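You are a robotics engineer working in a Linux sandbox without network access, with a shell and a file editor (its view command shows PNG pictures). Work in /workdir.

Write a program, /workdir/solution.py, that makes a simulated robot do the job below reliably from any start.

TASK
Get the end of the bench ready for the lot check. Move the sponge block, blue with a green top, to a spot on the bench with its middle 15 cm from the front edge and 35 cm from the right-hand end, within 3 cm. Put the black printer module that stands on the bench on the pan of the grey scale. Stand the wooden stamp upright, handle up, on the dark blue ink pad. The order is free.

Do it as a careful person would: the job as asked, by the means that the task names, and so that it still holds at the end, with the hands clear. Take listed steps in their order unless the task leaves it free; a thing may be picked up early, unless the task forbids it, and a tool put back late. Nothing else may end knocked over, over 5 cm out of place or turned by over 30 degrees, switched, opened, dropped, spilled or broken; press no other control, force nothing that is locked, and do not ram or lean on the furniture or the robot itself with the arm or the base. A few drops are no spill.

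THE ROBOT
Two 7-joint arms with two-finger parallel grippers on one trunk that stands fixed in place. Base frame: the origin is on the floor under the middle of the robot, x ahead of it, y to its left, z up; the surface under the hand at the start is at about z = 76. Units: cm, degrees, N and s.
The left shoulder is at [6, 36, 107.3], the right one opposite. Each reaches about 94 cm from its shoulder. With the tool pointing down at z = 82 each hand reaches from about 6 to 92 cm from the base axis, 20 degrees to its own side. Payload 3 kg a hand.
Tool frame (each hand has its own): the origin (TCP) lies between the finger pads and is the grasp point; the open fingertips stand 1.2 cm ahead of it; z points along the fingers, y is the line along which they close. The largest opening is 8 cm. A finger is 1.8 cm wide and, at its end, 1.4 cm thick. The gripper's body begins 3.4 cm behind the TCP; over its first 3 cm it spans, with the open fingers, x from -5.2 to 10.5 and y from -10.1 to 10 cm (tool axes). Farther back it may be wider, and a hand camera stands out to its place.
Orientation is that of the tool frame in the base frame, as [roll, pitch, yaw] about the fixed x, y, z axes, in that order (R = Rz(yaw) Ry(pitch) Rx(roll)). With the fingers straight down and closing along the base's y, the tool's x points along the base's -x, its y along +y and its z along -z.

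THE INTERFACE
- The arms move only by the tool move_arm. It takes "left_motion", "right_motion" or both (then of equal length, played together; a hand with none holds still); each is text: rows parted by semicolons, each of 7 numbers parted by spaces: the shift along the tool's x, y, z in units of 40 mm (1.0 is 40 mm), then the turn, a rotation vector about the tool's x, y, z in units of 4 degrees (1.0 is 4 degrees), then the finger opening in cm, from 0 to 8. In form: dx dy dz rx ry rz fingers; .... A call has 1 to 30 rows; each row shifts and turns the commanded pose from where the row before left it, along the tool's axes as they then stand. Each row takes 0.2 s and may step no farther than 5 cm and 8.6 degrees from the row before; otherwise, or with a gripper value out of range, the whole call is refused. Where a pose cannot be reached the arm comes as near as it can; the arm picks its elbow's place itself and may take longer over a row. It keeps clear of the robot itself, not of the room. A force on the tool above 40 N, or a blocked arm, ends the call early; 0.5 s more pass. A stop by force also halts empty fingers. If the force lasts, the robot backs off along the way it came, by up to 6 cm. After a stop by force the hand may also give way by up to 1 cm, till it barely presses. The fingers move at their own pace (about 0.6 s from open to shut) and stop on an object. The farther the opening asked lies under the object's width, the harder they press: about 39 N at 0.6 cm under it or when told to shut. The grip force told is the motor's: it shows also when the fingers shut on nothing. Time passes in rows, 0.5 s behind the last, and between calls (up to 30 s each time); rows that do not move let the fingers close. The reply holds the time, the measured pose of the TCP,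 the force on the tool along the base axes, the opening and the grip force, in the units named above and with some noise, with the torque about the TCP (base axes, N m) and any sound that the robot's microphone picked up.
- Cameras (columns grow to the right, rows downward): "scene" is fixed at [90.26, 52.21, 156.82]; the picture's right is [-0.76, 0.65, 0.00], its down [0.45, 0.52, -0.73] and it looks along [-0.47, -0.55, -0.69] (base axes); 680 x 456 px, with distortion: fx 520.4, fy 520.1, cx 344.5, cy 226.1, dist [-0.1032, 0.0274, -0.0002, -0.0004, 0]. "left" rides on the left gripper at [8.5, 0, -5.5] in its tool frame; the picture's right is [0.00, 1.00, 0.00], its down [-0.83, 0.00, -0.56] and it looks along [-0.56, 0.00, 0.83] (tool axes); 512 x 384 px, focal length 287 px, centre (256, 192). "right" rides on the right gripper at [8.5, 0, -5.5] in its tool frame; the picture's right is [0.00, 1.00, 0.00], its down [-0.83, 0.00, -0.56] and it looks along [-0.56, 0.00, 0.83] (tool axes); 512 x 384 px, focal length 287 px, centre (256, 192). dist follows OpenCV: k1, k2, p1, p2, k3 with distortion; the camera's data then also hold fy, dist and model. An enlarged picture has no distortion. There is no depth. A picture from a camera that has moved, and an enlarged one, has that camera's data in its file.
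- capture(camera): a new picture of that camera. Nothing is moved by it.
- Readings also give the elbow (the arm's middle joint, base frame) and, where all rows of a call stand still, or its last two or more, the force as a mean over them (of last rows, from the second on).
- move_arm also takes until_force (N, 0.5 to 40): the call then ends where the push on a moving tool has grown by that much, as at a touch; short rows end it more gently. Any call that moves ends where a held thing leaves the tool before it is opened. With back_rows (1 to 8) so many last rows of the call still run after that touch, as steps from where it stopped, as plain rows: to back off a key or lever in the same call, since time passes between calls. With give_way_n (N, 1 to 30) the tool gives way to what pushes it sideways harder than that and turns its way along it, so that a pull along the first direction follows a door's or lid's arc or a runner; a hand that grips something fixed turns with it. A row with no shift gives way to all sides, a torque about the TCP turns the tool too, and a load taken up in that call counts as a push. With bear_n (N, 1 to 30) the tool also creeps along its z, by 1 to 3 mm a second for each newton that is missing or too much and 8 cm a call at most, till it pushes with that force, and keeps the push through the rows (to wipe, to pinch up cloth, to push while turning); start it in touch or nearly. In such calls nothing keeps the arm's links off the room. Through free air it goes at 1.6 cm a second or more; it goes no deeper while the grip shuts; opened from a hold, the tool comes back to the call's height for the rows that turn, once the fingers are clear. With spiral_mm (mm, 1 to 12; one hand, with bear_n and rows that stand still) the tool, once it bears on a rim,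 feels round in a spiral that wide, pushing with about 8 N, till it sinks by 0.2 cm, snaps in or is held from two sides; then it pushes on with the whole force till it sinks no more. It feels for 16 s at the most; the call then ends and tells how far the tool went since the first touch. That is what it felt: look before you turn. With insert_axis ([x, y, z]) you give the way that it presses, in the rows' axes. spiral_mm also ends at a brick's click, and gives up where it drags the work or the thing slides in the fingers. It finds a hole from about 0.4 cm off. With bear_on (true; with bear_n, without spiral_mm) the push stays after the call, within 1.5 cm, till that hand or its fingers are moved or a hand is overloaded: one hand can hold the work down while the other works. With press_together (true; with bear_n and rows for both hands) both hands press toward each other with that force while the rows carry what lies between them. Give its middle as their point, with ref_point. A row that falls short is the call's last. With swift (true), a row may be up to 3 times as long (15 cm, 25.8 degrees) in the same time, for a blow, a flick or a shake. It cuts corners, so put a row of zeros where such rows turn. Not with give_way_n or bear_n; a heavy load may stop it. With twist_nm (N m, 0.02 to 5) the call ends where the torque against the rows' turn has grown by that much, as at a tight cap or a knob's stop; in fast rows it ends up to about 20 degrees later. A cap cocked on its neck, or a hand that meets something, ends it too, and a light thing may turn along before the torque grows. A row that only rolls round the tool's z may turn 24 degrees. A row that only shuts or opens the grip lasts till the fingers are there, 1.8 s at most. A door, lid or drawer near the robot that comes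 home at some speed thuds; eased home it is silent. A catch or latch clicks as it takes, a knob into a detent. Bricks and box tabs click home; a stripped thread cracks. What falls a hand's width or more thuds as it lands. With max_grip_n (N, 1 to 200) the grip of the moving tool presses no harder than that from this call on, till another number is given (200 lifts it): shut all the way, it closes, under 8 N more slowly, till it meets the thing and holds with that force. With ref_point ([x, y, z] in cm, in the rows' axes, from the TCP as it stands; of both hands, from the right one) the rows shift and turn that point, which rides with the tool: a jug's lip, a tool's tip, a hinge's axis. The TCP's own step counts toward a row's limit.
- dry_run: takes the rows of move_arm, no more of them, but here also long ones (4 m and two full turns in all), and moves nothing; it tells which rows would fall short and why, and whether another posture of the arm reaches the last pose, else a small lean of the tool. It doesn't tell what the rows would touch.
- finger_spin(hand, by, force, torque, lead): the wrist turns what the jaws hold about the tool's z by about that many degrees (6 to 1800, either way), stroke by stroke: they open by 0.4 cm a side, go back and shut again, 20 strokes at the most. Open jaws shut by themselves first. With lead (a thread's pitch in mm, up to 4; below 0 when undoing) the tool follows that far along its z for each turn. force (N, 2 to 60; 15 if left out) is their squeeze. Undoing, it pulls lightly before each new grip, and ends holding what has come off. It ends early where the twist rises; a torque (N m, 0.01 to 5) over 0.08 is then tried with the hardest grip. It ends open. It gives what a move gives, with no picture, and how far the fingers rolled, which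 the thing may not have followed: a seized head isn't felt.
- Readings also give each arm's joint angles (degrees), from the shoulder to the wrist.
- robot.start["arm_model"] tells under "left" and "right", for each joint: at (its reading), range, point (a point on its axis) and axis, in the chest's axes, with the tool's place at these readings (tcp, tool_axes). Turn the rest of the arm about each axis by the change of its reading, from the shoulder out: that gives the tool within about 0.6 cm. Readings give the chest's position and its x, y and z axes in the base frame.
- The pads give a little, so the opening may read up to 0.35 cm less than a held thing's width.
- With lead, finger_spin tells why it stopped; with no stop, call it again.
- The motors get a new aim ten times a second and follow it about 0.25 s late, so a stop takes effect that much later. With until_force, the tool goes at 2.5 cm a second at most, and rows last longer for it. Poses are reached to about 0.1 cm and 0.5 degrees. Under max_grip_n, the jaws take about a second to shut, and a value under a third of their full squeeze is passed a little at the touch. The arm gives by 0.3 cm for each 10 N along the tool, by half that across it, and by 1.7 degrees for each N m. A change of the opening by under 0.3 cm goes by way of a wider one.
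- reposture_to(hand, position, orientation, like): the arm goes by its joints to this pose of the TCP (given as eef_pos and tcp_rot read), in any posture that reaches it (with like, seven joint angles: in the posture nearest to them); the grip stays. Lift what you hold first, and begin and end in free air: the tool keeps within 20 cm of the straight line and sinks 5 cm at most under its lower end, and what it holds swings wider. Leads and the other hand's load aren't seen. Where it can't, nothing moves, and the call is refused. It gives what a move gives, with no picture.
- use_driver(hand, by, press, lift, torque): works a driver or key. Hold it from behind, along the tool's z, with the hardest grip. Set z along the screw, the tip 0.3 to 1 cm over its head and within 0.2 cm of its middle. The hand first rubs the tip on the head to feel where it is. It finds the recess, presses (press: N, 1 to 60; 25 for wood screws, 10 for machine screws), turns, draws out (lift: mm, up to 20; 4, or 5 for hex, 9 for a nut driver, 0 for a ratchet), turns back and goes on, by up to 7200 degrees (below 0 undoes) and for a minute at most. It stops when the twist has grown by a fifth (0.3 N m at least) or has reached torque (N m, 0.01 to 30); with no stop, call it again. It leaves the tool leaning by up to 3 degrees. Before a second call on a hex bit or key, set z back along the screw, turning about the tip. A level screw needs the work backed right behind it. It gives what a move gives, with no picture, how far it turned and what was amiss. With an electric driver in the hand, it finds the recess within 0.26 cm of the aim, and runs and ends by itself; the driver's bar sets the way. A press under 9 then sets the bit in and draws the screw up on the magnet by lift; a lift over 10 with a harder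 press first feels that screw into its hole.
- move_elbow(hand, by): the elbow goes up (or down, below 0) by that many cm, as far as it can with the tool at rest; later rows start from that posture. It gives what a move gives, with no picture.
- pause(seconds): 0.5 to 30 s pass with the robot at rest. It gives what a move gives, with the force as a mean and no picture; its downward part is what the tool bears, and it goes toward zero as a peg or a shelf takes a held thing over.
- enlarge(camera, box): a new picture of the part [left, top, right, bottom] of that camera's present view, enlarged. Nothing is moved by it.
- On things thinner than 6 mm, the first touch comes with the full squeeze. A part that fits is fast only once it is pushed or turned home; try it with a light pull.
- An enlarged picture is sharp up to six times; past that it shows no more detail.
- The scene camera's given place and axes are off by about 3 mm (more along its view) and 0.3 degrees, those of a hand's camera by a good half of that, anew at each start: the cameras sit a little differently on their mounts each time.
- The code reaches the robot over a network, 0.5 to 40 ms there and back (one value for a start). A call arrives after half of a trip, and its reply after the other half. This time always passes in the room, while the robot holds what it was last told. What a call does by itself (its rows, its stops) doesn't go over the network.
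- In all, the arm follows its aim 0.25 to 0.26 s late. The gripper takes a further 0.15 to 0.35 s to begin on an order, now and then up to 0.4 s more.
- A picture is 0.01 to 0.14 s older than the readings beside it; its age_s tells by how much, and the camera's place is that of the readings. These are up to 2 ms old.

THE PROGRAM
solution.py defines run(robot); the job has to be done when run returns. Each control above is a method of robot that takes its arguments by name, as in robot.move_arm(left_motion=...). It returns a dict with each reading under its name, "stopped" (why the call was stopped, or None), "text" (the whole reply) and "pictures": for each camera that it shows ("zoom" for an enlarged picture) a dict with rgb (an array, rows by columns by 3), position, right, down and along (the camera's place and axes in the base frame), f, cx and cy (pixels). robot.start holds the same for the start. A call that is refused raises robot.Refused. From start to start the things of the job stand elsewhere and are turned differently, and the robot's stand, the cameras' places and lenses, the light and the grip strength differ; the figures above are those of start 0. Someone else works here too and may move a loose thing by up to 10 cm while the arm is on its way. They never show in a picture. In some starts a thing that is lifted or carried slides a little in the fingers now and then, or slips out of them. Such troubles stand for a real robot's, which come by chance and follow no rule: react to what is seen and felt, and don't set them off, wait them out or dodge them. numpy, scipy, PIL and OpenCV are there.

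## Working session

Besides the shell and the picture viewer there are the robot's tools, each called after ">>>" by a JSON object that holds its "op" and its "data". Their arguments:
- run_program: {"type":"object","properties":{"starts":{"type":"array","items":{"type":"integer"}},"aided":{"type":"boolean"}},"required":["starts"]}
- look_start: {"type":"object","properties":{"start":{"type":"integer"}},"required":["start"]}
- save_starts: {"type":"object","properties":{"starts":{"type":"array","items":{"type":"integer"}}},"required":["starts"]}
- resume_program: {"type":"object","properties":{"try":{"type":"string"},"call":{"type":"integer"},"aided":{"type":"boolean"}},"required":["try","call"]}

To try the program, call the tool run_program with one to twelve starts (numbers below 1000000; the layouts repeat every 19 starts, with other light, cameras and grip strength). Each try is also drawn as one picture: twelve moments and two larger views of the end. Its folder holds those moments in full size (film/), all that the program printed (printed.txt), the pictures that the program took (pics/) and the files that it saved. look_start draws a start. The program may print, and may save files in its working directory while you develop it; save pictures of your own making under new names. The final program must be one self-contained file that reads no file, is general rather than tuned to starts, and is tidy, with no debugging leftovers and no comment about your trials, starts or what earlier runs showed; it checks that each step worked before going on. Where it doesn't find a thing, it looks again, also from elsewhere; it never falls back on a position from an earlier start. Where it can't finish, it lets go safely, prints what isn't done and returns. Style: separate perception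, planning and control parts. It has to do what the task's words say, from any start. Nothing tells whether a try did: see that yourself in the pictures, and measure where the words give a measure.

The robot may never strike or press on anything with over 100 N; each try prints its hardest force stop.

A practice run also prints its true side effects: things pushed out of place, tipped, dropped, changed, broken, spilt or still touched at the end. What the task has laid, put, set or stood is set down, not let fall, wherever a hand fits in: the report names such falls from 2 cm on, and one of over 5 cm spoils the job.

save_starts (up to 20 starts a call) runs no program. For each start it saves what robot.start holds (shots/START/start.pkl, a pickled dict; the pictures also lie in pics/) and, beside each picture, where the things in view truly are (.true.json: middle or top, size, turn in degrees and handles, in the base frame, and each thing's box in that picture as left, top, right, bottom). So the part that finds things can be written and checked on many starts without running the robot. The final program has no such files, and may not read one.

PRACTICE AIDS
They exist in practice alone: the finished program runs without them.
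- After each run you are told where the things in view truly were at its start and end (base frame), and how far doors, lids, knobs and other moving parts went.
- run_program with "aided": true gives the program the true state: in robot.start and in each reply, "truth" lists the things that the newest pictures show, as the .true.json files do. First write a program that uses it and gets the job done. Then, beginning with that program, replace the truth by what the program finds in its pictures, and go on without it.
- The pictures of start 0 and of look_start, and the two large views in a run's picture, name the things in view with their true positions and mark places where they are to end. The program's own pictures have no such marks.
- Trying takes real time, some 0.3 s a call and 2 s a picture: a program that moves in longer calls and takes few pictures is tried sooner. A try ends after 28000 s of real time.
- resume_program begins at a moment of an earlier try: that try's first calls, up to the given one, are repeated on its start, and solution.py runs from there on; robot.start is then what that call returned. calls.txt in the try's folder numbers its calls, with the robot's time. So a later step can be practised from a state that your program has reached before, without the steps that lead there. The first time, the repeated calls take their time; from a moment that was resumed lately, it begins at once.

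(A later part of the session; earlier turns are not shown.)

```bash
cd /workdir; ls; wc -l src/*.py; cat src/0_head.py src/1_shapes.py
```

```text
dev
pics
runs
shots
solution.py
src
src_bak1
start0
   91 src/0_head.py
  120 src/1_shapes.py
  346 src/2_see.py
  392 src/3_plan.py
  102 src/4_control.py
  250 src/5_job.py
 1301 total
"""Get the end of the bench ready for the lot check.

The sponge goes to a measured spot on the bench, the printer module on the pan of the
scale, and the stamp upright on the ink pad. The program works in rounds: survey the bench
with the hand cameras, pick a step that is not done, plan it, carry it out, survey again.

Parts: shapes and geometry, perception, planning, control, the job.
Lengths are in cm, angles in degrees (joint angles in radians), poses are 4 x 4 matrices.
"""
from contextlib import suppress
from copy import copy
from dataclasses import dataclass, field
from itertools import product
from operator import itemgetter

import cv2
import numpy as np
from scipy.spatial.transform import Rotation

BENCH_Z = 76.0
SPONGE_SPOT = (15.0, 35.0)  # from the front edge, from the right-hand end
SUPPORT = {"sponge": None, "module": "scale", "stamp": "pad"}  # what each has to end on
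HANDS = ("left", "right")

first_item = itemgetter(0)


class Setback(Exception):
    """A step did not go as planned; the bench has to be looked at afresh."""


# ======================================================================================
# Geometry
# ======================================================================================

def shift(x=0.0, y=0.0, z=0.0):
    pose = np.eye(4)
    pose[:3, 3] = x, y, z
    return pose


def turn(axis, degrees):
    pose = np.eye(4)
    pose[:3, :3] = Rotation.from_euler(axis, degrees, degrees=True).as_matrix()
    return pose


def transform(pose, points):
    return np.asarray(points, float) @ np.swapaxes(pose[..., :3, :3], -1, -2) + pose[..., None, :3, 3]


def point_of(pose, point):
    return pose[:3, :3] @ np.asarray(point, float) + pose[:3, 3]


def rotation_between(a, b):
    """The turn, in base axes, that takes pose a to pose b."""
    return Rotation.from_matrix(b[..., :3, :3] @ np.swapaxes(a[..., :3, :3], -1, -2))


def distance(a, b):
    return np.linalg.norm(a[..., :3, 3] - b[..., :3, 3], axis=-1)


def bearing(vector):
    return np.degrees(np.arctan2(vector[..., 1], vector[..., 0]))


def lean(pose):
    """How far a thing's own z axis is from the vertical."""
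    return np.degrees(np.arccos(np.clip(pose[2, 2], -1, 1)))


def wrap(degrees, period=360.0):
    return (degrees + period / 2) % period - period / 2


def tool_pose(position, heading=0.0, tilt=0.0):
    """Fingers down, then tilted towards the heading; they close level, across the heading."""
    return shift(*position) @ turn("z", heading) @ turn("y", 180.0 - tilt)


def box_corners(low, high):
    return np.array(list(product(*zip(low, high))), float)


def box_edges(low, high, spacing=2.0):
    """Points along the twelve edges of a box."""
    ticks = [np.linspace(a, b, int(np.ceil((b - a) / spacing)) + 1) for a, b in zip(low, high)]
    grid = np.array(list(product(*ticks)))
    return grid[(np.isclose(grid, low) | np.isclose(grid, high)).sum(axis=1) >= 2]


# ======================================================================================
# Shapes. A thing's origin is the middle of its foot, x along its long side, z up.
# ======================================================================================

@dataclass(frozen=True)
class Block:
    """A box with rounded edges."""
    low: tuple
    high: tuple
    radius: float = 0.0

    def depth(self, points):
        """Signed distance of points, given in the block's frame."""
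        low, high = np.array(self.low), np.array(self.high)
        out = np.abs(points - (low + high) / 2) - (high - low) / 2 + self.radius
        return np.linalg.norm(np.maximum(out, 0), axis=-1) + np.minimum(out.max(axis=-1), 0) - self.radius


def slab(length, width, bottom, top, radius=0.0):
    return Block((-length / 2, -width / 2, bottom), (length / 2, width / 2, top), radius)


SOLIDS = {
    "sponge": [slab(9.0, 6.0, 0, 3.2)],
    "module": [slab(7.1, 6.0, 0, 3.2)],
    "stamp": [slab(6.2, 3.2, 0, 2.0), slab(3.1, 3.1, 2.0, 7.8, 1.5)],
    "pad": [slab(10.0, 7.0, 0, 1.2)],
    "scale": [slab(22.0, 17.0, 0, 1.8)],
    "brush": [slab(10.5, 2.1, 0, 2.1)],
    "bin": [slab(17.0, 12.5, 0, 5.5)],
    "bottle": [slab(10.5, 5.8, -3.0, 12.5, 2.4), slab(8.0, 5.0, 8.5, 15.5, 2.2), slab(4.4, 4.0, 10.0, 24.0, 1.8),
               Block((-5.9, -1.5, 19.6), (4.1, 1.5, 27.1), 0.5)],
}
KNOB_HEIGHT = 6.1
KNOB_WIDTH = 3.1
PAN_CENTRE = (1.8, 0.0, 1.8)  # x points away from the display
PAD_CENTRE = (0.0, 0.0, 1.2)

# Parts of the bench itself, measured from its front right corner.
POST = Block((66.5, 18.5, 0), (71.5, 23.5, 120))
SHELF = Block((78, 15, 45), (125, 300, 57))
CONTROL_BOX = Block((48, 94, 0), (64, 125, 10))


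def size_of(name):
    return np.ptp(outline(name), axis=0)


def outline(name):
    return np.vstack([box_edges(block.low, block.high) for block in SOLIDS[name]])


def middle_of(name, pose):
    return point_of(pose, (0, 0, size_of(name)[2] / 2))


def moved(name, old, new):
    return np.linalg.norm(middle_of(name, new) - middle_of(name, old))


def solid_around(name, pose, margin):
    """The corners of a box round a thing."""
    points = outline(name)
    return transform(pose, box_corners(points.min(axis=0) - margin, points.max(axis=0) + margin))


def gripper_blocks(opening):
    """The gripper in its tool frame: finger pads, finger stems, body, casing, camera."""
    blocks = []
    for side in (-1, 1):
        for half, reach, back, front in ((0.9, 1.4, -1.0, 1.2), (1.05, 2.5, -3.4, -2.2)):
            inner, outer = sorted((side * opening / 2, side * (opening / 2 + reach)))
            blocks.append(Block((-half, inner, back), (half, outer, front)))
    return blocks + [Block((-2.7, -10.1, -14.0), (2.7, 10.1, -3.4)), Block((-5.2, -1.7, -8.6), (-2.7, 1.7, -4.6)),
                     Block((7.6, -1.4, -8.4), (11.0, 1.4, -5.0))]


@dataclass
class Scene:
    """What is known of the bench: its front right corner and the poses of the things on it."""
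    corner: np.ndarray = None
    things: dict = field(default_factory=dict)
    floor: float = BENCH_Z

    def without(self, *names):
        return Scene(self.corner, {name: pose for name, pose in self.things.items() if name not in names})

    def around(self, name, pose):
        """The scene for close work on a thing in some pose: what it rests on there is the floor."""
        spot = middle_of(name, pose)
        return Scene(self.corner, self.without(name, self.support_under(spot)).things, self.ground(spot))

    def obstacles(self):
        found = [(pose, block) for name, pose in self.things.items() for block in SOLIDS[name]]
        if self.corner is not None:
            found += [(self.corner, block) for block in (POST, SHELF, CONTROL_BOX)]
        return found

    def support_under(self, spot):
        """The scale or the pad, if one of them lies under a spot."""
        for name in ("scale", "pad"):
            if name in self.things:
                pose = self.things[name]
                if (np.abs((spot[:2] - pose[:2, 3]) @ pose[:2, :2]) < SOLIDS[name][0].high[:2]).all():
                    return name
        return None

    def ground(self, spot):
        name = self.support_under(spot)
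        return BENCH_Z + (SOLIDS[name][0].high[2] if name else 0.0)

    def goal(self, name):
        """Where the middle of a thing's foot has to end, with the turn of what it rests on."""
        if name == "sponge":
            return self.corner @ shift(*SPONGE_SPOT)
        if name == "module":
            return self.things["scale"] @ shift(*PAN_CENTRE)
        return self.things["pad"] @ shift(*PAD_CENTRE)
```

```bash
cd /workdir; cat src/2_see.py
```

```text
# ======================================================================================
# Perception. Each thing's known shape is fitted to the pixels of its colours in all views.
# ======================================================================================

# A pixel's shade is log(red / green), log(blue / green) and log(green / the bench's green),
# with the camera's colour cast taken out. A colour is a range of each of the three.
BENCH_SHADE = (-0.82, 0.13)
SHADE_BLUR = (0.06, 0.04, 0.12)
COLOURS = {
    "teal": ((-1.3, -0.3), (0.0, 0.22), (-9, 9)),
    "green": ((-0.75, -0.15), (-0.6, -0.11), (-1.6, 0.4)),
    "bright green": ((-1.6, -0.15), (-0.9, -0.03), (-0.5, 9)),
    "pale green": ((-0.25, -0.04), (-0.15, -0.01), (0.0, 9)),
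    "blue": ((-0.75, -0.1), (0.24, 0.7), (-2.0, 0.3)),
    "violet": ((-0.36, 0.2), (0.23, 0.7), (-1.6, 0.4)),
    "wood": ((0.04, 0.6), (-0.8, -0.12), (-1.8, 0.7)),
    "maroon": ((0.15, 0.8), (-0.25, 0.15), (-2.0, -0.2)),
    "red": ((0.35, 9), (-0.25, 0.3), (-9, 9)),
    "yellow": ((-0.2, 0.4), (-9, -0.4), (-9, 9)),
    "grey": ((-0.21, 0.14), (-0.14, 0.16), (-0.45, 9)),
    "charcoal": ((-0.48, 0.25), (-0.1, 0.22), (-9, -0.12)),
    "black": ((-0.38, 0.25), (-0.1, 0.3), (-9, -0.45)),
    "deep shade": ((-0.6, 0.25), (-0.1, 0.3), (-9, -1.1)),
}
EDGE_SLOPE = 0.06  # change of log brightness per pixel that counts as an edge
EDGE_WEIGHT = 2.0
EXPECTED_BONUS = 1.08  # a thing is taken to rest as expected unless another attitude scores this much better
WORK_AREA = (2, 2), (74, 110)  # from the bench's front right corner


def box(length, width, bottom, top, x=0.0, y=0.0):
    return box_corners((x - length / 2, y - width / 2, bottom), (x + length / 2, y + width / 2, top))


def turned(*rings):
    """Points on a round or oval body, from its rings: (height, radius) or (height, two radii)."""
    angles = np.linspace(0, 2 * np.pi, 12, endpoint=False)
    return np.array([(ring[1] * np.cos(a), ring[-1] * np.sin(a), ring[0]) for ring in rings for a in angles])


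@dataclass(eq=False)
class Part:
    """Convex pieces of a thing that show certain colours."""
    colours: tuple
    pieces: list
    weight: float = 1.0
    foreign: float = 0.35  # how much a colour counts against it that is neither its own nor the bench's


@dataclass
class Look:
    """How a thing appears."""
    body: Part
    quality: float                   # of a good fit
    marks: tuple = ()                # small parts that tell its front from its back
    edges: tuple = ()                # pairs of points on the sharp edges of its top
    attitudes: tuple = (np.eye(4),)  # the ways it can rest
    lookalikes: tuple = ()           # things that could be taken for it


BENCH = Part(("teal",), [])
MODULE_PROFILE = ((-1.5, 0), (0.85, 0), (2.6, 1.05), (2.6, 2.7), (2.3, 3.15), (-2.45, 3.15), (-2.95, 2.65),
                  (-2.95, 1.55), (-2.4, 0.5))
LOOKS = {
    "bin": Look(Part(("red",), [box(17, 12.5, 0, 5.5)]), 0.8),
    "scale": Look(Part(("grey",), [np.vstack([box(22, 14, 0.5, 1.8), box(19, 17, 0.5, 1.8)])]), 0.75,
                  marks=(Part(("pale green",), [box(2.6, 6.0, 1.8, 1.8, x=-8.6)]),)),
    "pad": Look(Part(("violet",), [box(9.8, 6.8, 0, 1.1)], foreign=0.0), 0.45),
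    "sponge": Look(Part(("green", "blue"), [box(9, 6, 0, 3.2)]), 0.8, attitudes=(np.eye(4), turn("x", 90))),
    "stamp": Look(Part(("wood", "maroon"),
                       [box(6.0, 3.0, 0.2, 1.9), turned((2.0, 0.85), (4.2, 0.7)),
                        turned((4.0, 0.7), (5.4, 1.4), (6.1, 1.52), (6.9, 1.35), (7.4, 0.9), (7.75, 0.3))]), 0.4,
                  attitudes=(np.eye(4), turn("x", 90), turn("y", 108)), lookalikes=("bin",)),
    "module": Look(Part(("black", "deep shade", "yellow"),
                        [np.array([(x, y, z) for x in (-3.35, 3.35) for y, z in MODULE_PROFILE])]), 0.25,
                   marks=(Part(("bright green",), [box(4.0, 0.5, 3.15, 3.15, y=2.3)], weight=3.0),),
                   edges=(*(((x, -2.4, 3.15), (x, 2.3, 3.15)) for x in (-3.25, 3.25)),
                          *(((x, 1.1, 3.15), (x, 2.4, 3.15)) for x in (-2.9, 2.9)),
                          ((-3.0, -2.75, 2.7), (3.0, -2.75, 2.7)), ((-2.8, 2.0, 3.15), (2.8, 2.0, 3.15))),
                   attitudes=tuple(turn("x", roll) for roll in (0, -25, 27, 90, -90)), lookalikes=("bin", "stamp")),
    "brush": Look(Part(("charcoal",), [box(10.3, 0.7, 0, 0.9, y=-0.55), box(3.8, 1.1, 0.2, 0.7, x=3.0, y=0.4)]), 0.8,
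                  lookalikes=("bin", "module")),
    "bottle": Look(Part(("grey",), [turned((10, 5.2, 2.9), (12, 4.5, 2.6), (14, 3.3, 2.3), (16, 2.2, 1.9)),
                                    turned((16, 2.2, 1.9), (18, 1.4), (20, 1.4)), box(8.8, 2.8, 22.5, 26.5, x=-0.4)]),
                   0.65, lookalikes=("scale",)),
}


def shades_of(rgb):
    red, green, blue = np.moveaxis(np.log(np.asarray(rgb, np.float32) + 8), -1, 0)
    shades = np.stack([red - green, blue - green, green])
    bench = shades[:, (shades[0] < -0.45) & (np.abs(shades[1] - BENCH_SHADE[1]) < 0.14) & (green > 4)]
    if bench.shape[1] < 2000:
        return shades - np.float32((0, 0, np.median(green)))[:, None, None]
    cast = np.clip(np.percentile(bench[0], 25) - BENCH_SHADE[0], -0.08, 0.1), np.median(bench[1]) - BENCH_SHADE[1]
    return shades - np.float32((*cast, np.median(bench[2])))[:, None, None]


def grain_of(brightness):
    """For each pixel, the course of the edges near it, as the cosine and sine of twice their angle."""
    smooth = cv2.GaussianBlur(brightness, (0, 0), 0.8)
    slope = cv2.Sobel(smooth, -1, 1, 0, scale=1 / 8) + 1j * cv2.Sobel(smooth, -1, 0, 1, scale=1 / 8)
    grain = -slope ** 2 / (np.abs(slope) ** 2 + EDGE_SLOPE ** 2)
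    return cv2.GaussianBlur(np.float32(np.dstack([grain.real, grain.imag])), (0, 0), 1.5)


class View:
    """A hand camera's picture, less what the fingers cover."""

    def __init__(self, picture, tool, opening):
        self.origin = np.array(picture["position"], float)
        self.axes = np.array([picture["right"], picture["down"], picture["along"]], float)
        self.focal, self.centre = picture["f"], np.array([picture["cx"], picture["cy"]])
        self.shades = shades_of(picture["rgb"])
        self.grain = grain_of(self.shades[2])
        self.cache = {}
        fingers = [np.vstack([box(2.0, 1.6, -0.6, 1.25, y=side * (opening / 2 + 0.75)),
                              box(2.6, 3.2, -3.4, -3.4, y=side * (opening / 2 + 1.7))]) for side in (-1, 1)]
        self.clear = np.ones(self.shades.shape[1:], np.float32)
        self.clear = self.without([transform(tool, finger) for finger in fingers]).clear

    def project(self, points):
        """Pixels of points; those behind the camera land far outside the picture."""
        seen = (points - self.origin) @ self.axes.T
        return self.centre + self.focal * seen[..., :2] / np.maximum(seen[..., 2:], 0.5)

    def silhouette(self, pieces, margin=0):
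        """The window of the picture that convex pieces cover, and their mask in it."""
        outlines = [self.project(piece) for piece in pieces]
        every, limit = np.concatenate(outlines), self.clear.shape[::-1]
        low = np.clip(every.min(axis=0) - margin, 0, limit).astype(int)
        high = np.clip(every.max(axis=0) + margin + 2, 0, limit).astype(int)
        mask = np.zeros((high - low)[::-1], np.uint8)
        for pixels in outlines if mask.size else ():
            cv2.fillConvexPoly(mask, cv2.convexHull(((pixels - low) * 16).astype(np.int32)), 1, shift=4)
        return (slice(low[1], high[1]), slice(low[0], high[0])), mask

    def without(self, pieces):
        """The same view with some convex pieces blanked out."""
        view = copy(self)
        view.clear, view.cache = self.clear.copy(), {}
        for piece in pieces:
            window, mask = self.silhouette([piece])
            view.clear[window] *= 1 - mask
        return view

    def on_bench(self, corner):
        """The same view with the floor, the robot and the bench's control box blanked out."""
        rows, columns = np.indices(self.clear.shape)
        rays = np.dstack([columns - self.centre[0], rows - self.centre[1], np.full(rows.shape, self.focal)]) @ self.axes
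        ground = self.origin + rays * (BENCH_Z - self.origin[2]) / np.minimum(rays[..., 2:], -1.0)
        view = self.without([transform(corner, box_corners(CONTROL_BOX.low, CONTROL_BOX.high))])
        view.clear *= (transform(np.linalg.inv(corner), ground)[..., :2] > 0).all(axis=-1)
        return view

    def likeness(self, colour):
        """0 to 1 for each pixel."""
        inside = [np.minimum(shade - low, high - shade) / blur
                  for shade, (low, high), blur in zip(self.shades, COLOURS[colour], SHADE_BLUR)]
        return np.clip(0.5 + np.minimum.reduce(inside) / 2, 0, 1)

    def evidence(self, part):
        """For each pixel: 1 in a part's colours, -1 on the bare bench, 0 where blanked out."""
        if part not in self.cache:
            own = np.maximum.reduce([self.likeness(colour) for colour in part.colours])
            against = part.foreign + (1 - part.foreign) * self.likeness("teal")
            self.cache[part] = (own - (1 - own) * against) * self.clear
        return self.cache[part]

    def sample(self, image, points):
        pixels = self.project(points).astype(np.float32)
        return cv2.remap(image, pixels[..., 0], pixels[..., 1], cv2.INTER_LINEAR)

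    def edge_match(self, edges):
        """How well the picture's edges run along some lines, counted as strips of pixels 1 cm wide."""
        points = np.linspace(edges[:, 0], edges[:, 1], 12, axis=1)
        grain = (self.sample(self.grain, points) * self.sample(self.clear, points)[..., None]).mean(axis=1) @ (1, 1j)
        course = (self.project(edges[:, 1]) - self.project(edges[:, 0])) @ (1, 1j)
        width = self.focal / np.linalg.norm(edges[0, 0] - self.origin)
        return width * (grain * np.abs(course) * np.exp(-2j * np.angle(course))).real.sum()


def grid_of(low, high, spacing):
    x, y = np.meshgrid(*(np.arange(a, b, spacing) for a, b in zip(low, high)), indexing="ij")
    return np.dstack([x, y, np.zeros_like(x)])


def overhead(views, part, points):
    """The evidence for a part at a grid of points, as a mean over the views that show them."""
    total = sum(view.sample(view.evidence(part), points) for view in views)
    return total / np.maximum(sum(view.sample(view.clear, points) for view in views), 1)


def climb(score, place, moves, step, last):
    """Raise a score by the given moves, in ever smaller steps; returns the score and the place."""
    best = score(place)
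    while step >= last:
        before = best
        for move in (*moves, *-moves):
            value = score(place + step * move)
            if value > best:
                best, place = value, place + step * move
        step *= 1.0 if best > before else 0.5
    return best, place


def find_corner(views):
    """The bench's front right corner, or None. It is first taken as the tip of the quarter plane
    that holds the most bench, then fitted to the two edges."""
    grid = grid_of((4, -70), (62, 12), 0.5)
    held = overhead(views, BENCH, grid + (0, 0, BENCH_Z))[::-1, ::-1].cumsum(axis=0).cumsum(axis=1)[::-1, ::-1]
    tip = grid[np.unravel_index(held.argmax(), held.shape)]
    bands = (grid_of((0.1, 2), (2.5, 70), 0.2), (-1, 1, 1)), (grid_of((2, 0.1), (35, 2.5), 0.2), (1, -1, 1))

    def frame(place):
        return shift(*place[:2], BENCH_Z) @ turn("z", place[2])

    def contrasts(place):
        return [overhead(views, BENCH, transform(frame(place), band)).mean()
                - overhead(views, BENCH, transform(frame(place), band * mirror)).mean() for band, mirror in bands]

    _, place = climb(lambda place: sum(contrasts(place)), tip, np.eye(3), 1.0, 0.03)
    return frame(place) if min(contrasts(place)) > 0.6 else None


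class Finder:
    """Fits one thing to some views. A place is (x, y) of the thing's middle and its turn."""

    def __init__(self, views, scene, name, expected=np.eye(4)):
        self.scene, self.name, self.look = scene, name, LOOKS[name]
        self.attitudes = sorted(self.look.attitudes, key=lambda attitude: -attitude[2, :3] @ expected[2, :3])
        blanks = [solid_around(other, scene.things[other], 1.5) for other in self.look.lookalikes
                  if other in scene.things]
        self.views = [view.without(blanks) for view in views]
        self.middle = middle_of(name, np.eye(4))
        self.points = np.vstack([*self.look.body.pieces, (0, 0, 0)])

    def pose_at(self, place, attitude):
        """The pose of the thing, resting on what lies under a place."""
        cos, sin = np.cos(np.radians(place[2])), np.sin(np.radians(place[2]))
        pose = np.array([(cos, -sin, 0, 0), (sin, cos, 0, 0), (0, 0, 1, 0), (0, 0, 0, 1)]) @ attitude
        pose[:2, 3] = place[:2] - pose[:2, :3] @ self.middle
        ground = self.scene.ground(place[:2]) if self.name in SUPPORT else BENCH_Z
        pose[2, 3] = ground - (self.points @ pose[2, :3]).min()
        return pose

    def score(self, pose, with_edges=False):
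        total = 0.0
        for part in (self.look.body, *self.look.marks):
            pieces = [transform(pose, piece) for piece in part.pieces]
            for view in self.views:
                window, mask = view.silhouette(pieces)
                total += part.weight * (view.evidence(part)[window] * mask).sum()
        if with_edges and self.look.edges:
            total += EDGE_WEIGHT * sum(view.edge_match(transform(pose, self.look.edges)) for view in self.views)
        return total

    def quality(self, pose):
        """About 1 if the thing's colours fill its outline and end there; 0 if it is hardly in view."""
        pieces = [transform(pose, piece) for piece in self.look.body.pieces]
        total = area = shown = 0.0
        for view in self.views:
            whole = cv2.contourArea(cv2.convexHull(view.project(np.vstack(pieces)).astype(np.float32)))
            rim = int(np.clip(np.sqrt(whole) / 8, 2, 20))
            window, mask = view.silhouette(pieces, margin=rim)
            if mask.any():
                around = cv2.dilate(mask, np.ones((2 * rim + 1, 2 * rim + 1), np.uint8)) - mask
                evidence, visible = view.evidence(self.look.body)[window], (view.clear[window] * mask).sum()
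                total += (evidence * mask).sum() - (np.maximum(evidence, 0) * around).sum()
                area += visible
                shown += visible / max(whole, 1.0)
        return total / max(area, 1.0) / self.look.quality * min(shown / 0.4, 1.0)

    def refine(self, place, attitude, fine=False):
        return climb(lambda place: self.score(self.pose_at(place, attitude), fine), place, np.diag((1, 1, 14)),
                     *((0.4, 0.04) if fine else (1.0, 0.2)))

    def fit_at(self, spot):
        """The best pose near a spot, over all turns and ways to rest."""
        fits = []
        for attitude in self.attitudes:
            places = [np.array((*spot, yaw)) for yaw in range(0, 360, 30)]
            _, place = self.refine(max(places, key=lambda place: self.score(self.pose_at(place, attitude))), attitude)
            rough = sorted((self.refine(place + (0, 0, yaw), attitude) for yaw in range(0, 360, 90)), key=first_item)
            score, place = max((self.refine(place, attitude, fine=True) for _, place in rough[-2:]), key=first_item)
            fits.append((score * (1 if fits else EXPECTED_BONUS), self.pose_at(place, attitude)))
        return max(fits, key=first_item)[1]

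    def spots(self):
        """The spots on the bench where the thing's colours are thickest, the best first."""
        grid = transform(self.scene.corner, grid_of(*WORK_AREA, 1.0))
        heights = [piece[:, 2].mean() for piece in self.look.body.pieces]
        colour = sum(overhead(self.views, self.look.body, grid + (0, 0, height)) for height in heights) / len(heights)
        colour = cv2.GaussianBlur(np.maximum(colour, 0), (0, 0), size_of(self.name)[1] / 3)
        peaks = (colour == cv2.dilate(colour, np.ones((9, 9), np.uint8))) & (colour > 0.05)
        return grid[peaks][np.argsort(-colour[peaks])[:8], :2]

    def search(self):
        """The thing's pose, wherever it is on the bench, or None."""
        best, least = None, 0.6
        for spot in self.spots():
            pose = self.fit_at(spot)
            quality = self.quality(pose)
            if quality > least:
                best, least = pose, quality
            if least > 0.85:
                break
        return best


def read_scene(views, before):
    """The scene that the views show, and the names of the things that they do not show.
    A thing of the job that has stayed as it was keeps its known pose, which may have been
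    measured from nearer. Any other thing that is hidden stays where it was last seen."""
    scene = Scene(find_corner(views) if before.corner is None else before.corner)
    if scene.corner is None:
        return scene, set(LOOKS)
    views, unseen = [view.on_bench(scene.corner) for view in views], set()
    for name in LOOKS:
        new, old = Finder(views, scene, name).search(), before.things.get(name)
        if new is None:
            unseen.add(name)
            pose = None if name in SUPPORT else old
        elif name in SUPPORT and old is not None and moved(name, old, new) < 1.2 and abs(lean(old) - lean(new)) < 40:
            pose = old
        else:
            pose = new
        if pose is not None:
            scene.things[name] = pose
    return scene, unseen


def locate(view, scene, name, expected):
    """A thing's pose from one near view, or None."""
    return Finder([view.on_bench(scene.corner)], scene, name, expected).search()


def relocate_support(view, scene, name):
    """The new pose of the scale or the pad, if a view of part of it clearly shows that it has moved."""
    finder, old = Finder([view.on_bench(scene.corner)], scene, name), scene.things[name]
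    new = max((finder.fit_at(spot) for spot in (old[:2, 3], *finder.spots()[:2])), key=finder.score)
    if finder.score(new) < max(1500, finder.score(old) / 0.85) or distance(old, new) < 1.0:
        return None
    return new if new[:3, 0] @ old[:3, 0] > 0 else new @ turn("z", 180)
```

```bash
cd /workdir; cat src/3_plan.py
```

```text
# ======================================================================================
# Planning
# ======================================================================================

OPENING = {"sponge": 8.0, "module": 8.0, "stamp": 6.0}
HOVER = 10.0         # how far behind the grasp the hand stops to look
CARRY_HEIGHT = 4.0   # of a carried thing's foot over the bench, where the way is free
MIN_GAP = 0.7        # least distance of the arm from anything
GOOD_GAP = 2.5


class Arm:
    """Kinematics of one arm, for many postures at once. It follows a path as the robot does,
    by the least change of its joints."""
    TURN_WEIGHT = 30.0

    def __init__(self, start, hand):
        model = start["arm_model"][hand]
        chest = shift(*start["chest position"])
        chest[:3, :3] = np.array(start["chest axes"]).T
        self.hand = hand
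        self.side = 1.0 if hand == "left" else -1.0
        self.zero = np.radians(model["at"])
        self.low, self.high = np.radians(model["range"]).T
        self.points = transform(chest, model["point"])
        self.axes = np.array(model["axis"]) @ chest[:3, :3].T
        self.axes /= np.linalg.norm(self.axes, axis=1, keepdims=True)
        self.cross = np.array([np.cross(np.eye(3), axis) for axis in self.axes])
        tool = shift(*model["tcp"])
        tool[:3, :3] = np.array(model["tool_axes"]).T
        self.tool = chest @ tool
        self.roll_sign = -np.sign(self.axes[6] @ self.tool[:3, 2])

    def forward(self, joints):
        """Tool poses, and a point on each joint's axis with its direction."""
        change = joints - self.zero
        sin, cos = np.sin(change)[..., None, None], np.cos(change)[..., None, None]
        turns = np.eye(3) + sin * self.cross + (1 - cos) * (self.cross @ self.cross)
        rot, offset = np.eye(3)[None], np.zeros((len(joints), 3))
        points, axes = np.empty((2, len(joints), 7, 3))
        for i in range(7):
            points[:, i], axes[:, i] = rot @ self.points[i] + offset, rot @ self.axes[i]
            rot = rot @ turns[:, i]
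            offset = points[:, i] - rot @ self.points[i]
        moved = np.tile(np.eye(4), (len(joints), 1, 1))
        moved[:, :3, :3], moved[:, :3, 3] = rot, offset
        return moved @ self.tool, points, axes

    def solve(self, joints, target, rounds):
        """Move the joints towards the target poses; also tell how far they stay short."""
        for step in range(rounds + 1):
            pose, points, axes = self.forward(joints)
            error = np.hstack([target[:, :3, 3] - pose[:, :3, 3],
                               self.TURN_WEIGHT * rotation_between(pose, target).as_rotvec()])
            miss = np.linalg.norm(error, axis=1)
            if step == rounds or miss.max() < 0.02:
                return joints, miss
            rates = np.concatenate([np.cross(axes, pose[:, None, :3, 3] - points), self.TURN_WEIGHT * axes], axis=2)
            change = (rates @ np.linalg.solve(np.swapaxes(rates, 1, 2) @ rates + np.eye(6), error[..., None]))[..., 0]
            change *= 0.25 / np.maximum(np.abs(change).max(axis=1, keepdims=True), 0.25)
            joints = np.clip(joints + change, self.low + 0.05, self.high - 0.05)

    def line(self, joints, start, end, fractions):
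        """Poses along straight lines. The tool turns about the vertical whichever way round
        suits the last joint, so a carried thing stays upright."""
        whole = rotation_between(start, end)
        quat = whole.as_quat()
        twist = 2 * np.arctan2(quat[:, 2], quat[:, 3])
        swing = (Rotation.from_rotvec(np.outer(-twist, (0, 0, 1))) * whole).as_rotvec()
        sweep = np.radians(bearing(end[:, :3, 3] - self.points[0]) - bearing(start[:, :3, 3] - self.points[0]))
        ideal = sweep + self.roll_sign * ((self.low[6] + self.high[6]) / 2 - joints[:, 6])
        twist = ideal + wrap(twist - ideal, 2 * np.pi)
        for part in fractions:
            pose = start + part * (end - start)
            spin = Rotation.from_rotvec(np.outer(part * twist, (0, 0, 1))) * Rotation.from_rotvec(part * swing)
            pose[:, :3, :3] = spin.as_matrix() @ start[:, :3, :3]
            yield pose

    def reach(self, joints, targets):
        """The postures that straight moves to the targets end in, and which of them get there."""
        joints = np.broadcast_to(joints, (len(targets), 7))
        for pose in self.line(joints, self.forward(joints)[0], targets, np.linspace(0.1, 1, 10)):
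            joints, _ = self.solve(joints, pose, 3)
        joints, miss = self.solve(joints, targets, 12)
        return joints, miss < 0.1

    def links(self, joints):
        """Tool poses, and balls (centres, radii) that cover the wrist, forearm and elbow."""
        pose, points, axes = self.forward(joints)
        elbow, wrist, inward = points[:, 3], points[:, 4], -self.side * axes[:, 5]
        back = (elbow - wrist) / np.linalg.norm(elbow - wrist, axis=1, keepdims=True)
        balls = [(pose[:, :3, 3] - behind * pose[:, :3, 2], 4.7) for behind in (13, 17, 21, 25)]
        balls += [(wrist + along * back + across * inward, radius) for along, across, radius in
                  ((0, 0, 6.0), (0, 7, 6.0), (11, 8, 5.0), (21, 3, 6.5), (30, 0, 6.5), (39, 0, 8.0))]
        return pose, np.stack([centre for centre, _ in balls], axis=1), np.array([radius for _, radius in balls])

    def strain(self, joints):
        """A cost for postures near a joint's end, with a stretched or low elbow."""
        room = np.degrees(np.minimum(joints - self.low, self.high - joints))
        stretched = np.maximum(45 - np.degrees(joints[:, 3]), 0) / 18
        low_elbow = np.maximum(BENCH_Z + 30 - self.forward(joints)[1][:, 3, 2], 0) / 15
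        return (np.maximum(1 - room / 20, 0) ** 2).sum(axis=1) * 2 + stretched ** 2 + low_elbow


def gap_to(scene, points, radii=0.0):
    """Least distance of each set of balls from the obstacles; far ones count as 2 GOOD_GAP."""
    gap = np.full(len(points), 2 * GOOD_GAP)
    for pose, block in scene.obstacles():
        middle = point_of(pose, np.add(block.low, block.high) / 2)
        span = np.linalg.norm(np.subtract(block.high, block.low)) / 2 + 2 * GOOD_GAP
        near = (((points - middle) ** 2).sum(axis=2) < (span + radii) ** 2).any(axis=1)
        if near.any():
            depth = block.depth((points[near] - pose[:3, 3]) @ pose[:3, :3]) - radii
            gap[near] = np.minimum(gap[near], depth.min(axis=1))
    return gap


def arm_gap(arm, joints, opening, scene):
    """Least distance of the arm from the obstacles and the floor; the fingers may come lower."""
    pose, centres, radii = arm.links(joints)
    edges = np.vstack([box_edges(block.low, block.high) for block in gripper_blocks(opening)])
    points = np.concatenate([transform(pose, edges), centres], axis=1)
    leeway = np.r_[np.where(edges[:, 2] > -1.5, GOOD_GAP - 0.5, 0), -radii]
    over_floor = (points[..., 2] - scene.floor + leeway).min(axis=1)
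    return np.minimum(gap_to(scene, points, np.r_[np.zeros(len(edges)), radii]), over_floor)


def gap_cost(gap):
    return np.where(gap < MIN_GAP, np.inf, 2 * np.maximum(GOOD_GAP - gap, 0) ** 2)


@dataclass
class Load:
    """A thing in the fingers, with its pose in the tool frame."""
    name: str
    pose: np.ndarray


@dataclass
class Path:
    poses: list   # one for each row
    joints: np.ndarray  # the posture at its end


class Router:
    """Finds paths for one arm that are in reach and keep clear of the scene."""

    def __init__(self, arm, scene, opening, load=None):
        self.arm, self.opening, self.load = arm, opening, load
        self.scene = scene.without(load.name) if load else scene

    def gaps(self, joints):
        gap = arm_gap(self.arm, joints, self.opening, self.scene)
        if self.load:
            points = transform(self.arm.forward(joints)[0] @ self.load.pose, outline(self.load.name))
            gap = np.minimum.reduce([gap, gap_to(self.scene, points), points[..., 2].min(axis=1) - BENCH_Z])
        return gap

    def along(self, joints, waypoints, step=3.0, margin=2.0):
        """The path through the waypoints, easing in and out of each, or None if it will not do.
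        It may come as near to things as its ends are."""
        postures, poses = [joints], []
        start = self.arm.forward(joints[None])[0]
        for end in waypoints:
            end, here = end[None], postures[-1][None]
            probe = np.concatenate([start, *self.arm.line(here, start, end, np.linspace(0.125, 1, 8))])
            angle = np.degrees(rotation_between(probe[:-1], probe[1:]).magnitude().sum())
            count = int(max(distance(start, end)[0] / step, angle / min(2.5 * step, 7.0))) + 1
            speeds = np.minimum(np.minimum(np.arange(1, count + 3), np.arange(count + 2, 0, -1)), 3)
            for pose in self.arm.line(here, start, end, np.cumsum(speeds) / speeds.sum()):
                posture, miss = self.arm.solve(postures[-1][None], pose, 12)
                if miss[0] > 0.15:
                    return None
                postures.append(posture[0])
                poses.append(pose[0])
            start = end
        gaps = self.gaps(np.array(postures))
        allowed = np.full(len(gaps), margin)
        for index, pose in ((0, poses[0]), (-1, poses[-1])):
            away = distance(np.array([poses[0], *poses]), pose)
            allowed = np.minimum(allowed, min(gaps[index], margin) - 0.25 + 0.1 * np.maximum(away - 4, 0))
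        return Path(poses, postures[-1]) if (gaps >= allowed).all() and gaps[-1] >= MIN_GAP else None

    def free_move(self, joints, end):
        """A path for the empty hand: straight, over the top, or by way of the open middle."""
        start = self.arm.forward(joints[None])[0][0]
        options = [[]]
        for height in (BENCH_Z + 22, BENCH_Z + 36):
            up, over = (shift(z=max(height - pose[2, 3], 0)) @ pose for pose in (start, end))
            options += [[over], [up], [up, over]]
            for part, x in product((0.5, 1.0, 0.0), (58, 46)):
                hub = next(self.arm.line(joints[None], start[None], end[None], [part]))[0]
                hub[:3, 3] = x, min(start[1, 3], end[1, 3], key=abs), height
                options += [[hub], [up, hub, over]]
        return self.first(joints, options, end)

    def carry(self, joints, end):
        """A path for a held thing: as low as the way allows, round a tall thing or else over it."""
        start = self.arm.forward(joints[None])[0][0]
        course = end[:3, 3] - start[:3, 3]
        across = np.cross(course, (0, 0, 1)) / max(np.linalg.norm(course), 1e-6)
        options = []
        for rise in (0, 2, 4, 7, 12):
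            ends = [shift(z=rise) @ start, shift(z=rise) @ end] if rise else []
            options.append(ends)
            for aside, part in product((7, -7, 14, -14), (0.5, 0.0, 1.0)):
                via = next(self.arm.line(joints[None], start[None], end[None], [part]))[0]
                via[:3, 3] = start[:3, 3] + course / 2 + aside * across + (0, 0, rise)
                options.append([*ends[:1], via, *ends[1:]])
        return self.first(joints, options, end, step=2.0)

    def retreat(self, joints):
        """A path away from a thing: back along the fingers, or else straight up."""
        start = self.arm.forward(joints[None])[0][0]
        return self.along(joints, [backed_off(start)], 1.5) or self.along(joints, [shift(z=HOVER) @ start], 1.5)

    def first(self, joints, options, end, step=3.0):
        paths = (self.along(joints, [*option, end], step) for option in options)
        return next((path for path in paths if path), None)


def grasps_for(name, pose):
    """Tool poses that take hold of a thing as it lies, each with a cost."""
    if name == "stamp":
        centre = point_of(pose, (0, 0, KNOB_HEIGHT))
        tilts = np.arange(-75, 76, 7.5)
        if lean(pose) < 30:
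            headings = [(heading, 0.0) for heading in range(0, 360, 10)]
        else:
            headings = [(bearing(pose[:3, 2]) + flip, 0.0) for flip in (0, 180)]
    else:
        size = size_of(name)
        centre = point_of(pose, (0, 0, size[2] / 2)) + (0, 0, 0.3)
        tilts = np.arange(-45, 46, 15)
        headings = [(bearing(pose[:3, axis]) + flip, 4.0 * (size[axis] > 6.5)) for axis in range(3)
                    for flip in (-90, 90) if abs(pose[2, axis]) < 0.5 and size[axis] < 7.3]
    centre[2] = max(centre[2], BENCH_Z + 1.8)
    tools = [tool_pose(centre, heading, tilt) for heading, _ in headings for tilt in tilts]
    return np.array(tools), np.array([cost + (tilt / 35) ** 2 for _, cost in headings for tilt in tilts])


def nearest_grasp(name, pose, grasp):
    """Of the grasps for a thing as it lies, the one that is turned least from a given one."""
    grasps = grasps_for(name, pose)[0]
    return grasps[rotation_between(grasp, grasps).magnitude().argmin()]


def grip_span(load):
    """How wide a thing is between the pads."""
    return KNOB_WIDTH if load.name == "stamp" else size_of(load.name)[np.abs(load.pose[1, :3]).argmax()]


def raised(tool, load):
    """The tool pose lifted so that what it holds is at carrying height."""
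    foot = max(transform(tool @ load.pose, outline(load.name))[:, 2].min(), BENCH_Z)
    return shift(z=max(BENCH_Z + CARRY_HEIGHT - foot, 1.5)) @ tool


def backed_off(tool, by=HOVER):
    return tool @ shift(z=-by)


@dataclass
class Transfer:
    """One hand takes a thing at a tool pose and sets it down at its goal, or else in the pose
    of a stop on the way there."""
    hand: str
    name: str
    grasp: np.ndarray
    stop: np.ndarray = None


def spun(name, pose, degrees):
    """A thing's pose, turned about the vertical through its middle."""
    middle = middle_of(name, pose)
    return shift(*middle) @ turn("z", degrees) @ shift(*-middle) @ pose


def rests_for(scene, name, stop):
    """The poses in which a thing may be set down, each with a cost; the stamp should lie along its pad."""
    if stop is None:
        yaws = np.arange(0, 360, 15)
        poses = np.array([scene.goal(name) @ turn("z", yaw) for yaw in yaws])
        costs = (name == "stamp") * (wrap(yaws, 180) / 45) ** 2
    else:
        turns = np.array(list(product((0, -20, 20), (0, 180))))
        poses = np.array([spun(name, stop, yaw) @ turn("z", flip) for yaw, flip in turns])
        costs = np.abs(turns[:, 0]) / 10
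    return poses, costs + gap_cost(gap_to(scene.around(name, poses[0]), transform(poses, outline(name))))


def rank_set_downs(arm, scene, name, postures, grips, stop):
    """The rests and their costs [grip, rest], for grips given as the thing's pose in the tool frame."""
    rests, rest_costs = rests_for(scene, name, stop)
    tools = (rests[None] @ np.linalg.inv(grips)[:, None]).reshape(-1, 4, 4)
    starts = np.repeat(postures, len(rests), axis=0)
    joints, reached = arm.reach(starts, tools)
    costs = np.full(len(tools), np.inf)
    if reached.any():
        joints, starts = joints[reached], starts[reached]
        gap = arm_gap(arm, joints, OPENING[name], scene.around(name, rests[0]))
        costs[reached] = gap_cost(gap) + arm.strain(joints) + 0.3 * np.abs(joints - starts)[:, 4:].sum(axis=1)
    return rests, costs.reshape(len(grips), len(rests)) + rest_costs


def set_down_works(arm, scene, joints, load, rest):
    """Can the held thing be carried to its rest, lowered there and left?"""
    tool, opening = rest @ np.linalg.inv(load.pose), OPENING[load.name]
    near = Router(arm, scene.around(load.name, rest), opening)
    path = Router(arm, scene, opening, load).carry(joints, raised(tool, load))
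    path = path and near.along(path.joints, [tool])
    return path and near.retreat(path.joints)


def transfer_works(arm, scene, joints, name, grasp, rest):
    """Run the whole transfer through the arm's model."""
    opening, load = OPENING[name], Load(name, np.linalg.inv(grasp) @ scene.things[name])
    near = Router(arm, scene.around(name, scene.things[name]), opening)
    path = Router(arm, scene, opening).free_move(joints, backed_off(grasp))
    path = path and near.along(path.joints, [grasp])
    path = path and near.along(path.joints, [raised(grasp, load)])
    return path and set_down_works(arm, scene, path.joints, load, rest)


def plan_transfer(arms, postures, scene, name, stop=None):
    """The best way for one hand to bring a thing to its goal or to a stop, or None."""
    pose = scene.things[name]
    grasps, grasp_costs = grasps_for(name, pose)
    options = []
    for hand, arm in arms.items():
        joints, reached = arm.reach(postures[hand], grasps)
        costs = grasp_costs + arm.strain(joints) + 0.1 * np.abs(joints - postures[hand])[:, 4:].sum(axis=1)
        costs += gap_cost(arm_gap(arm, joints, OPENING[name], scene.around(name, pose)))
        best = [i for i in np.argsort(costs) if reached[i] and np.isfinite(costs[i])]
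        best = best[:30] + best[30::6]
        if best:
            rests, more = rank_set_downs(arm, scene, name, joints[best], np.linalg.inv(grasps[best]) @ pose, stop)
            options += [(costs[i] + row[j], hand, grasps[i], rests[j]) for i, row in zip(best, more)
                        for j in np.argsort(row)[:2] if np.isfinite(row[j])]
    for _, hand, grasp, rest in sorted(options, key=first_item)[:24]:
        if transfer_works(arms[hand], scene, postures[hand], name, grasp, rest):
            return Transfer(hand, name, grasp, stop)
    return None


def plan_set_down(arm, joints, scene, load, stop):
    """The tool pose that best sets a held thing down at its goal or at a stop, or None."""
    rests, (costs,) = rank_set_downs(arm, scene, load.name, joints[None], load.pose[None], stop)
    for j in np.argsort(costs)[:6]:
        if np.isfinite(costs[j]) and set_down_works(arm, scene, joints, load, rests[j]):
            return rests[j] @ np.linalg.inv(load.pose)
    return None


def free_spots(scene, near):
    """Free spots on the bench that both hands reach, the roomiest and nearest first."""
    spots = np.array([(x, y, BENCH_Z) for x in range(42, 71, 4) for y in range(-20, 21, 4)], float)
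    room = np.minimum(transform(np.linalg.inv(scene.corner), spots)[:, :2].min(axis=1), 14.0)
    for pose, block in scene.obstacles():
        room = np.minimum(room, block.depth((spots - pose[:3, 3]) @ pose[:3, :3]))
    chosen = []
    for i in np.argsort(0.1 * np.linalg.norm(spots - near, axis=1) - room):
        if room[i] > 7 and all(np.linalg.norm(spots[i] - spot) > 10 for spot in chosen):
            chosen.append(spots[i])
    return chosen[:3]


def stops_for(scene, name):
    """Poses on free spots in which a thing can wait: upright, or else turned round as it lies."""
    pose = scene.things[name]
    middle = middle_of(name, pose)
    attitudes = [np.eye(4), turn("z", 90)]
    if lean(pose) > 15:
        as_it_lies = shift(-middle[0], -middle[1], -scene.ground(middle)) @ pose
        attitudes += [turn("z", yaw - bearing(pose[:3, 2])) @ as_it_lies for yaw in (90, 270, 135, 225)]
    return [shift(*spot) @ attitude for spot in free_spots(scene.without(name), middle) for attitude in attitudes]


def plan_next(arms, postures, scene, names):
    """A transfer of the first of some things that can go straight to its goal, or else of one
    that can get there by way of a stop; None if there is neither."""
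    for name in names:
        if transfer := plan_transfer(arms, postures, scene, name):
            return transfer
    for name in names:
        for stop in stops_for(scene, name):
            transfer = plan_transfer(arms, postures, scene, name, stop)
            if transfer and plan_transfer(arms, postures, Scene(scene.corner, {**scene.things, name: stop}), name):
                return transfer
    return None
```

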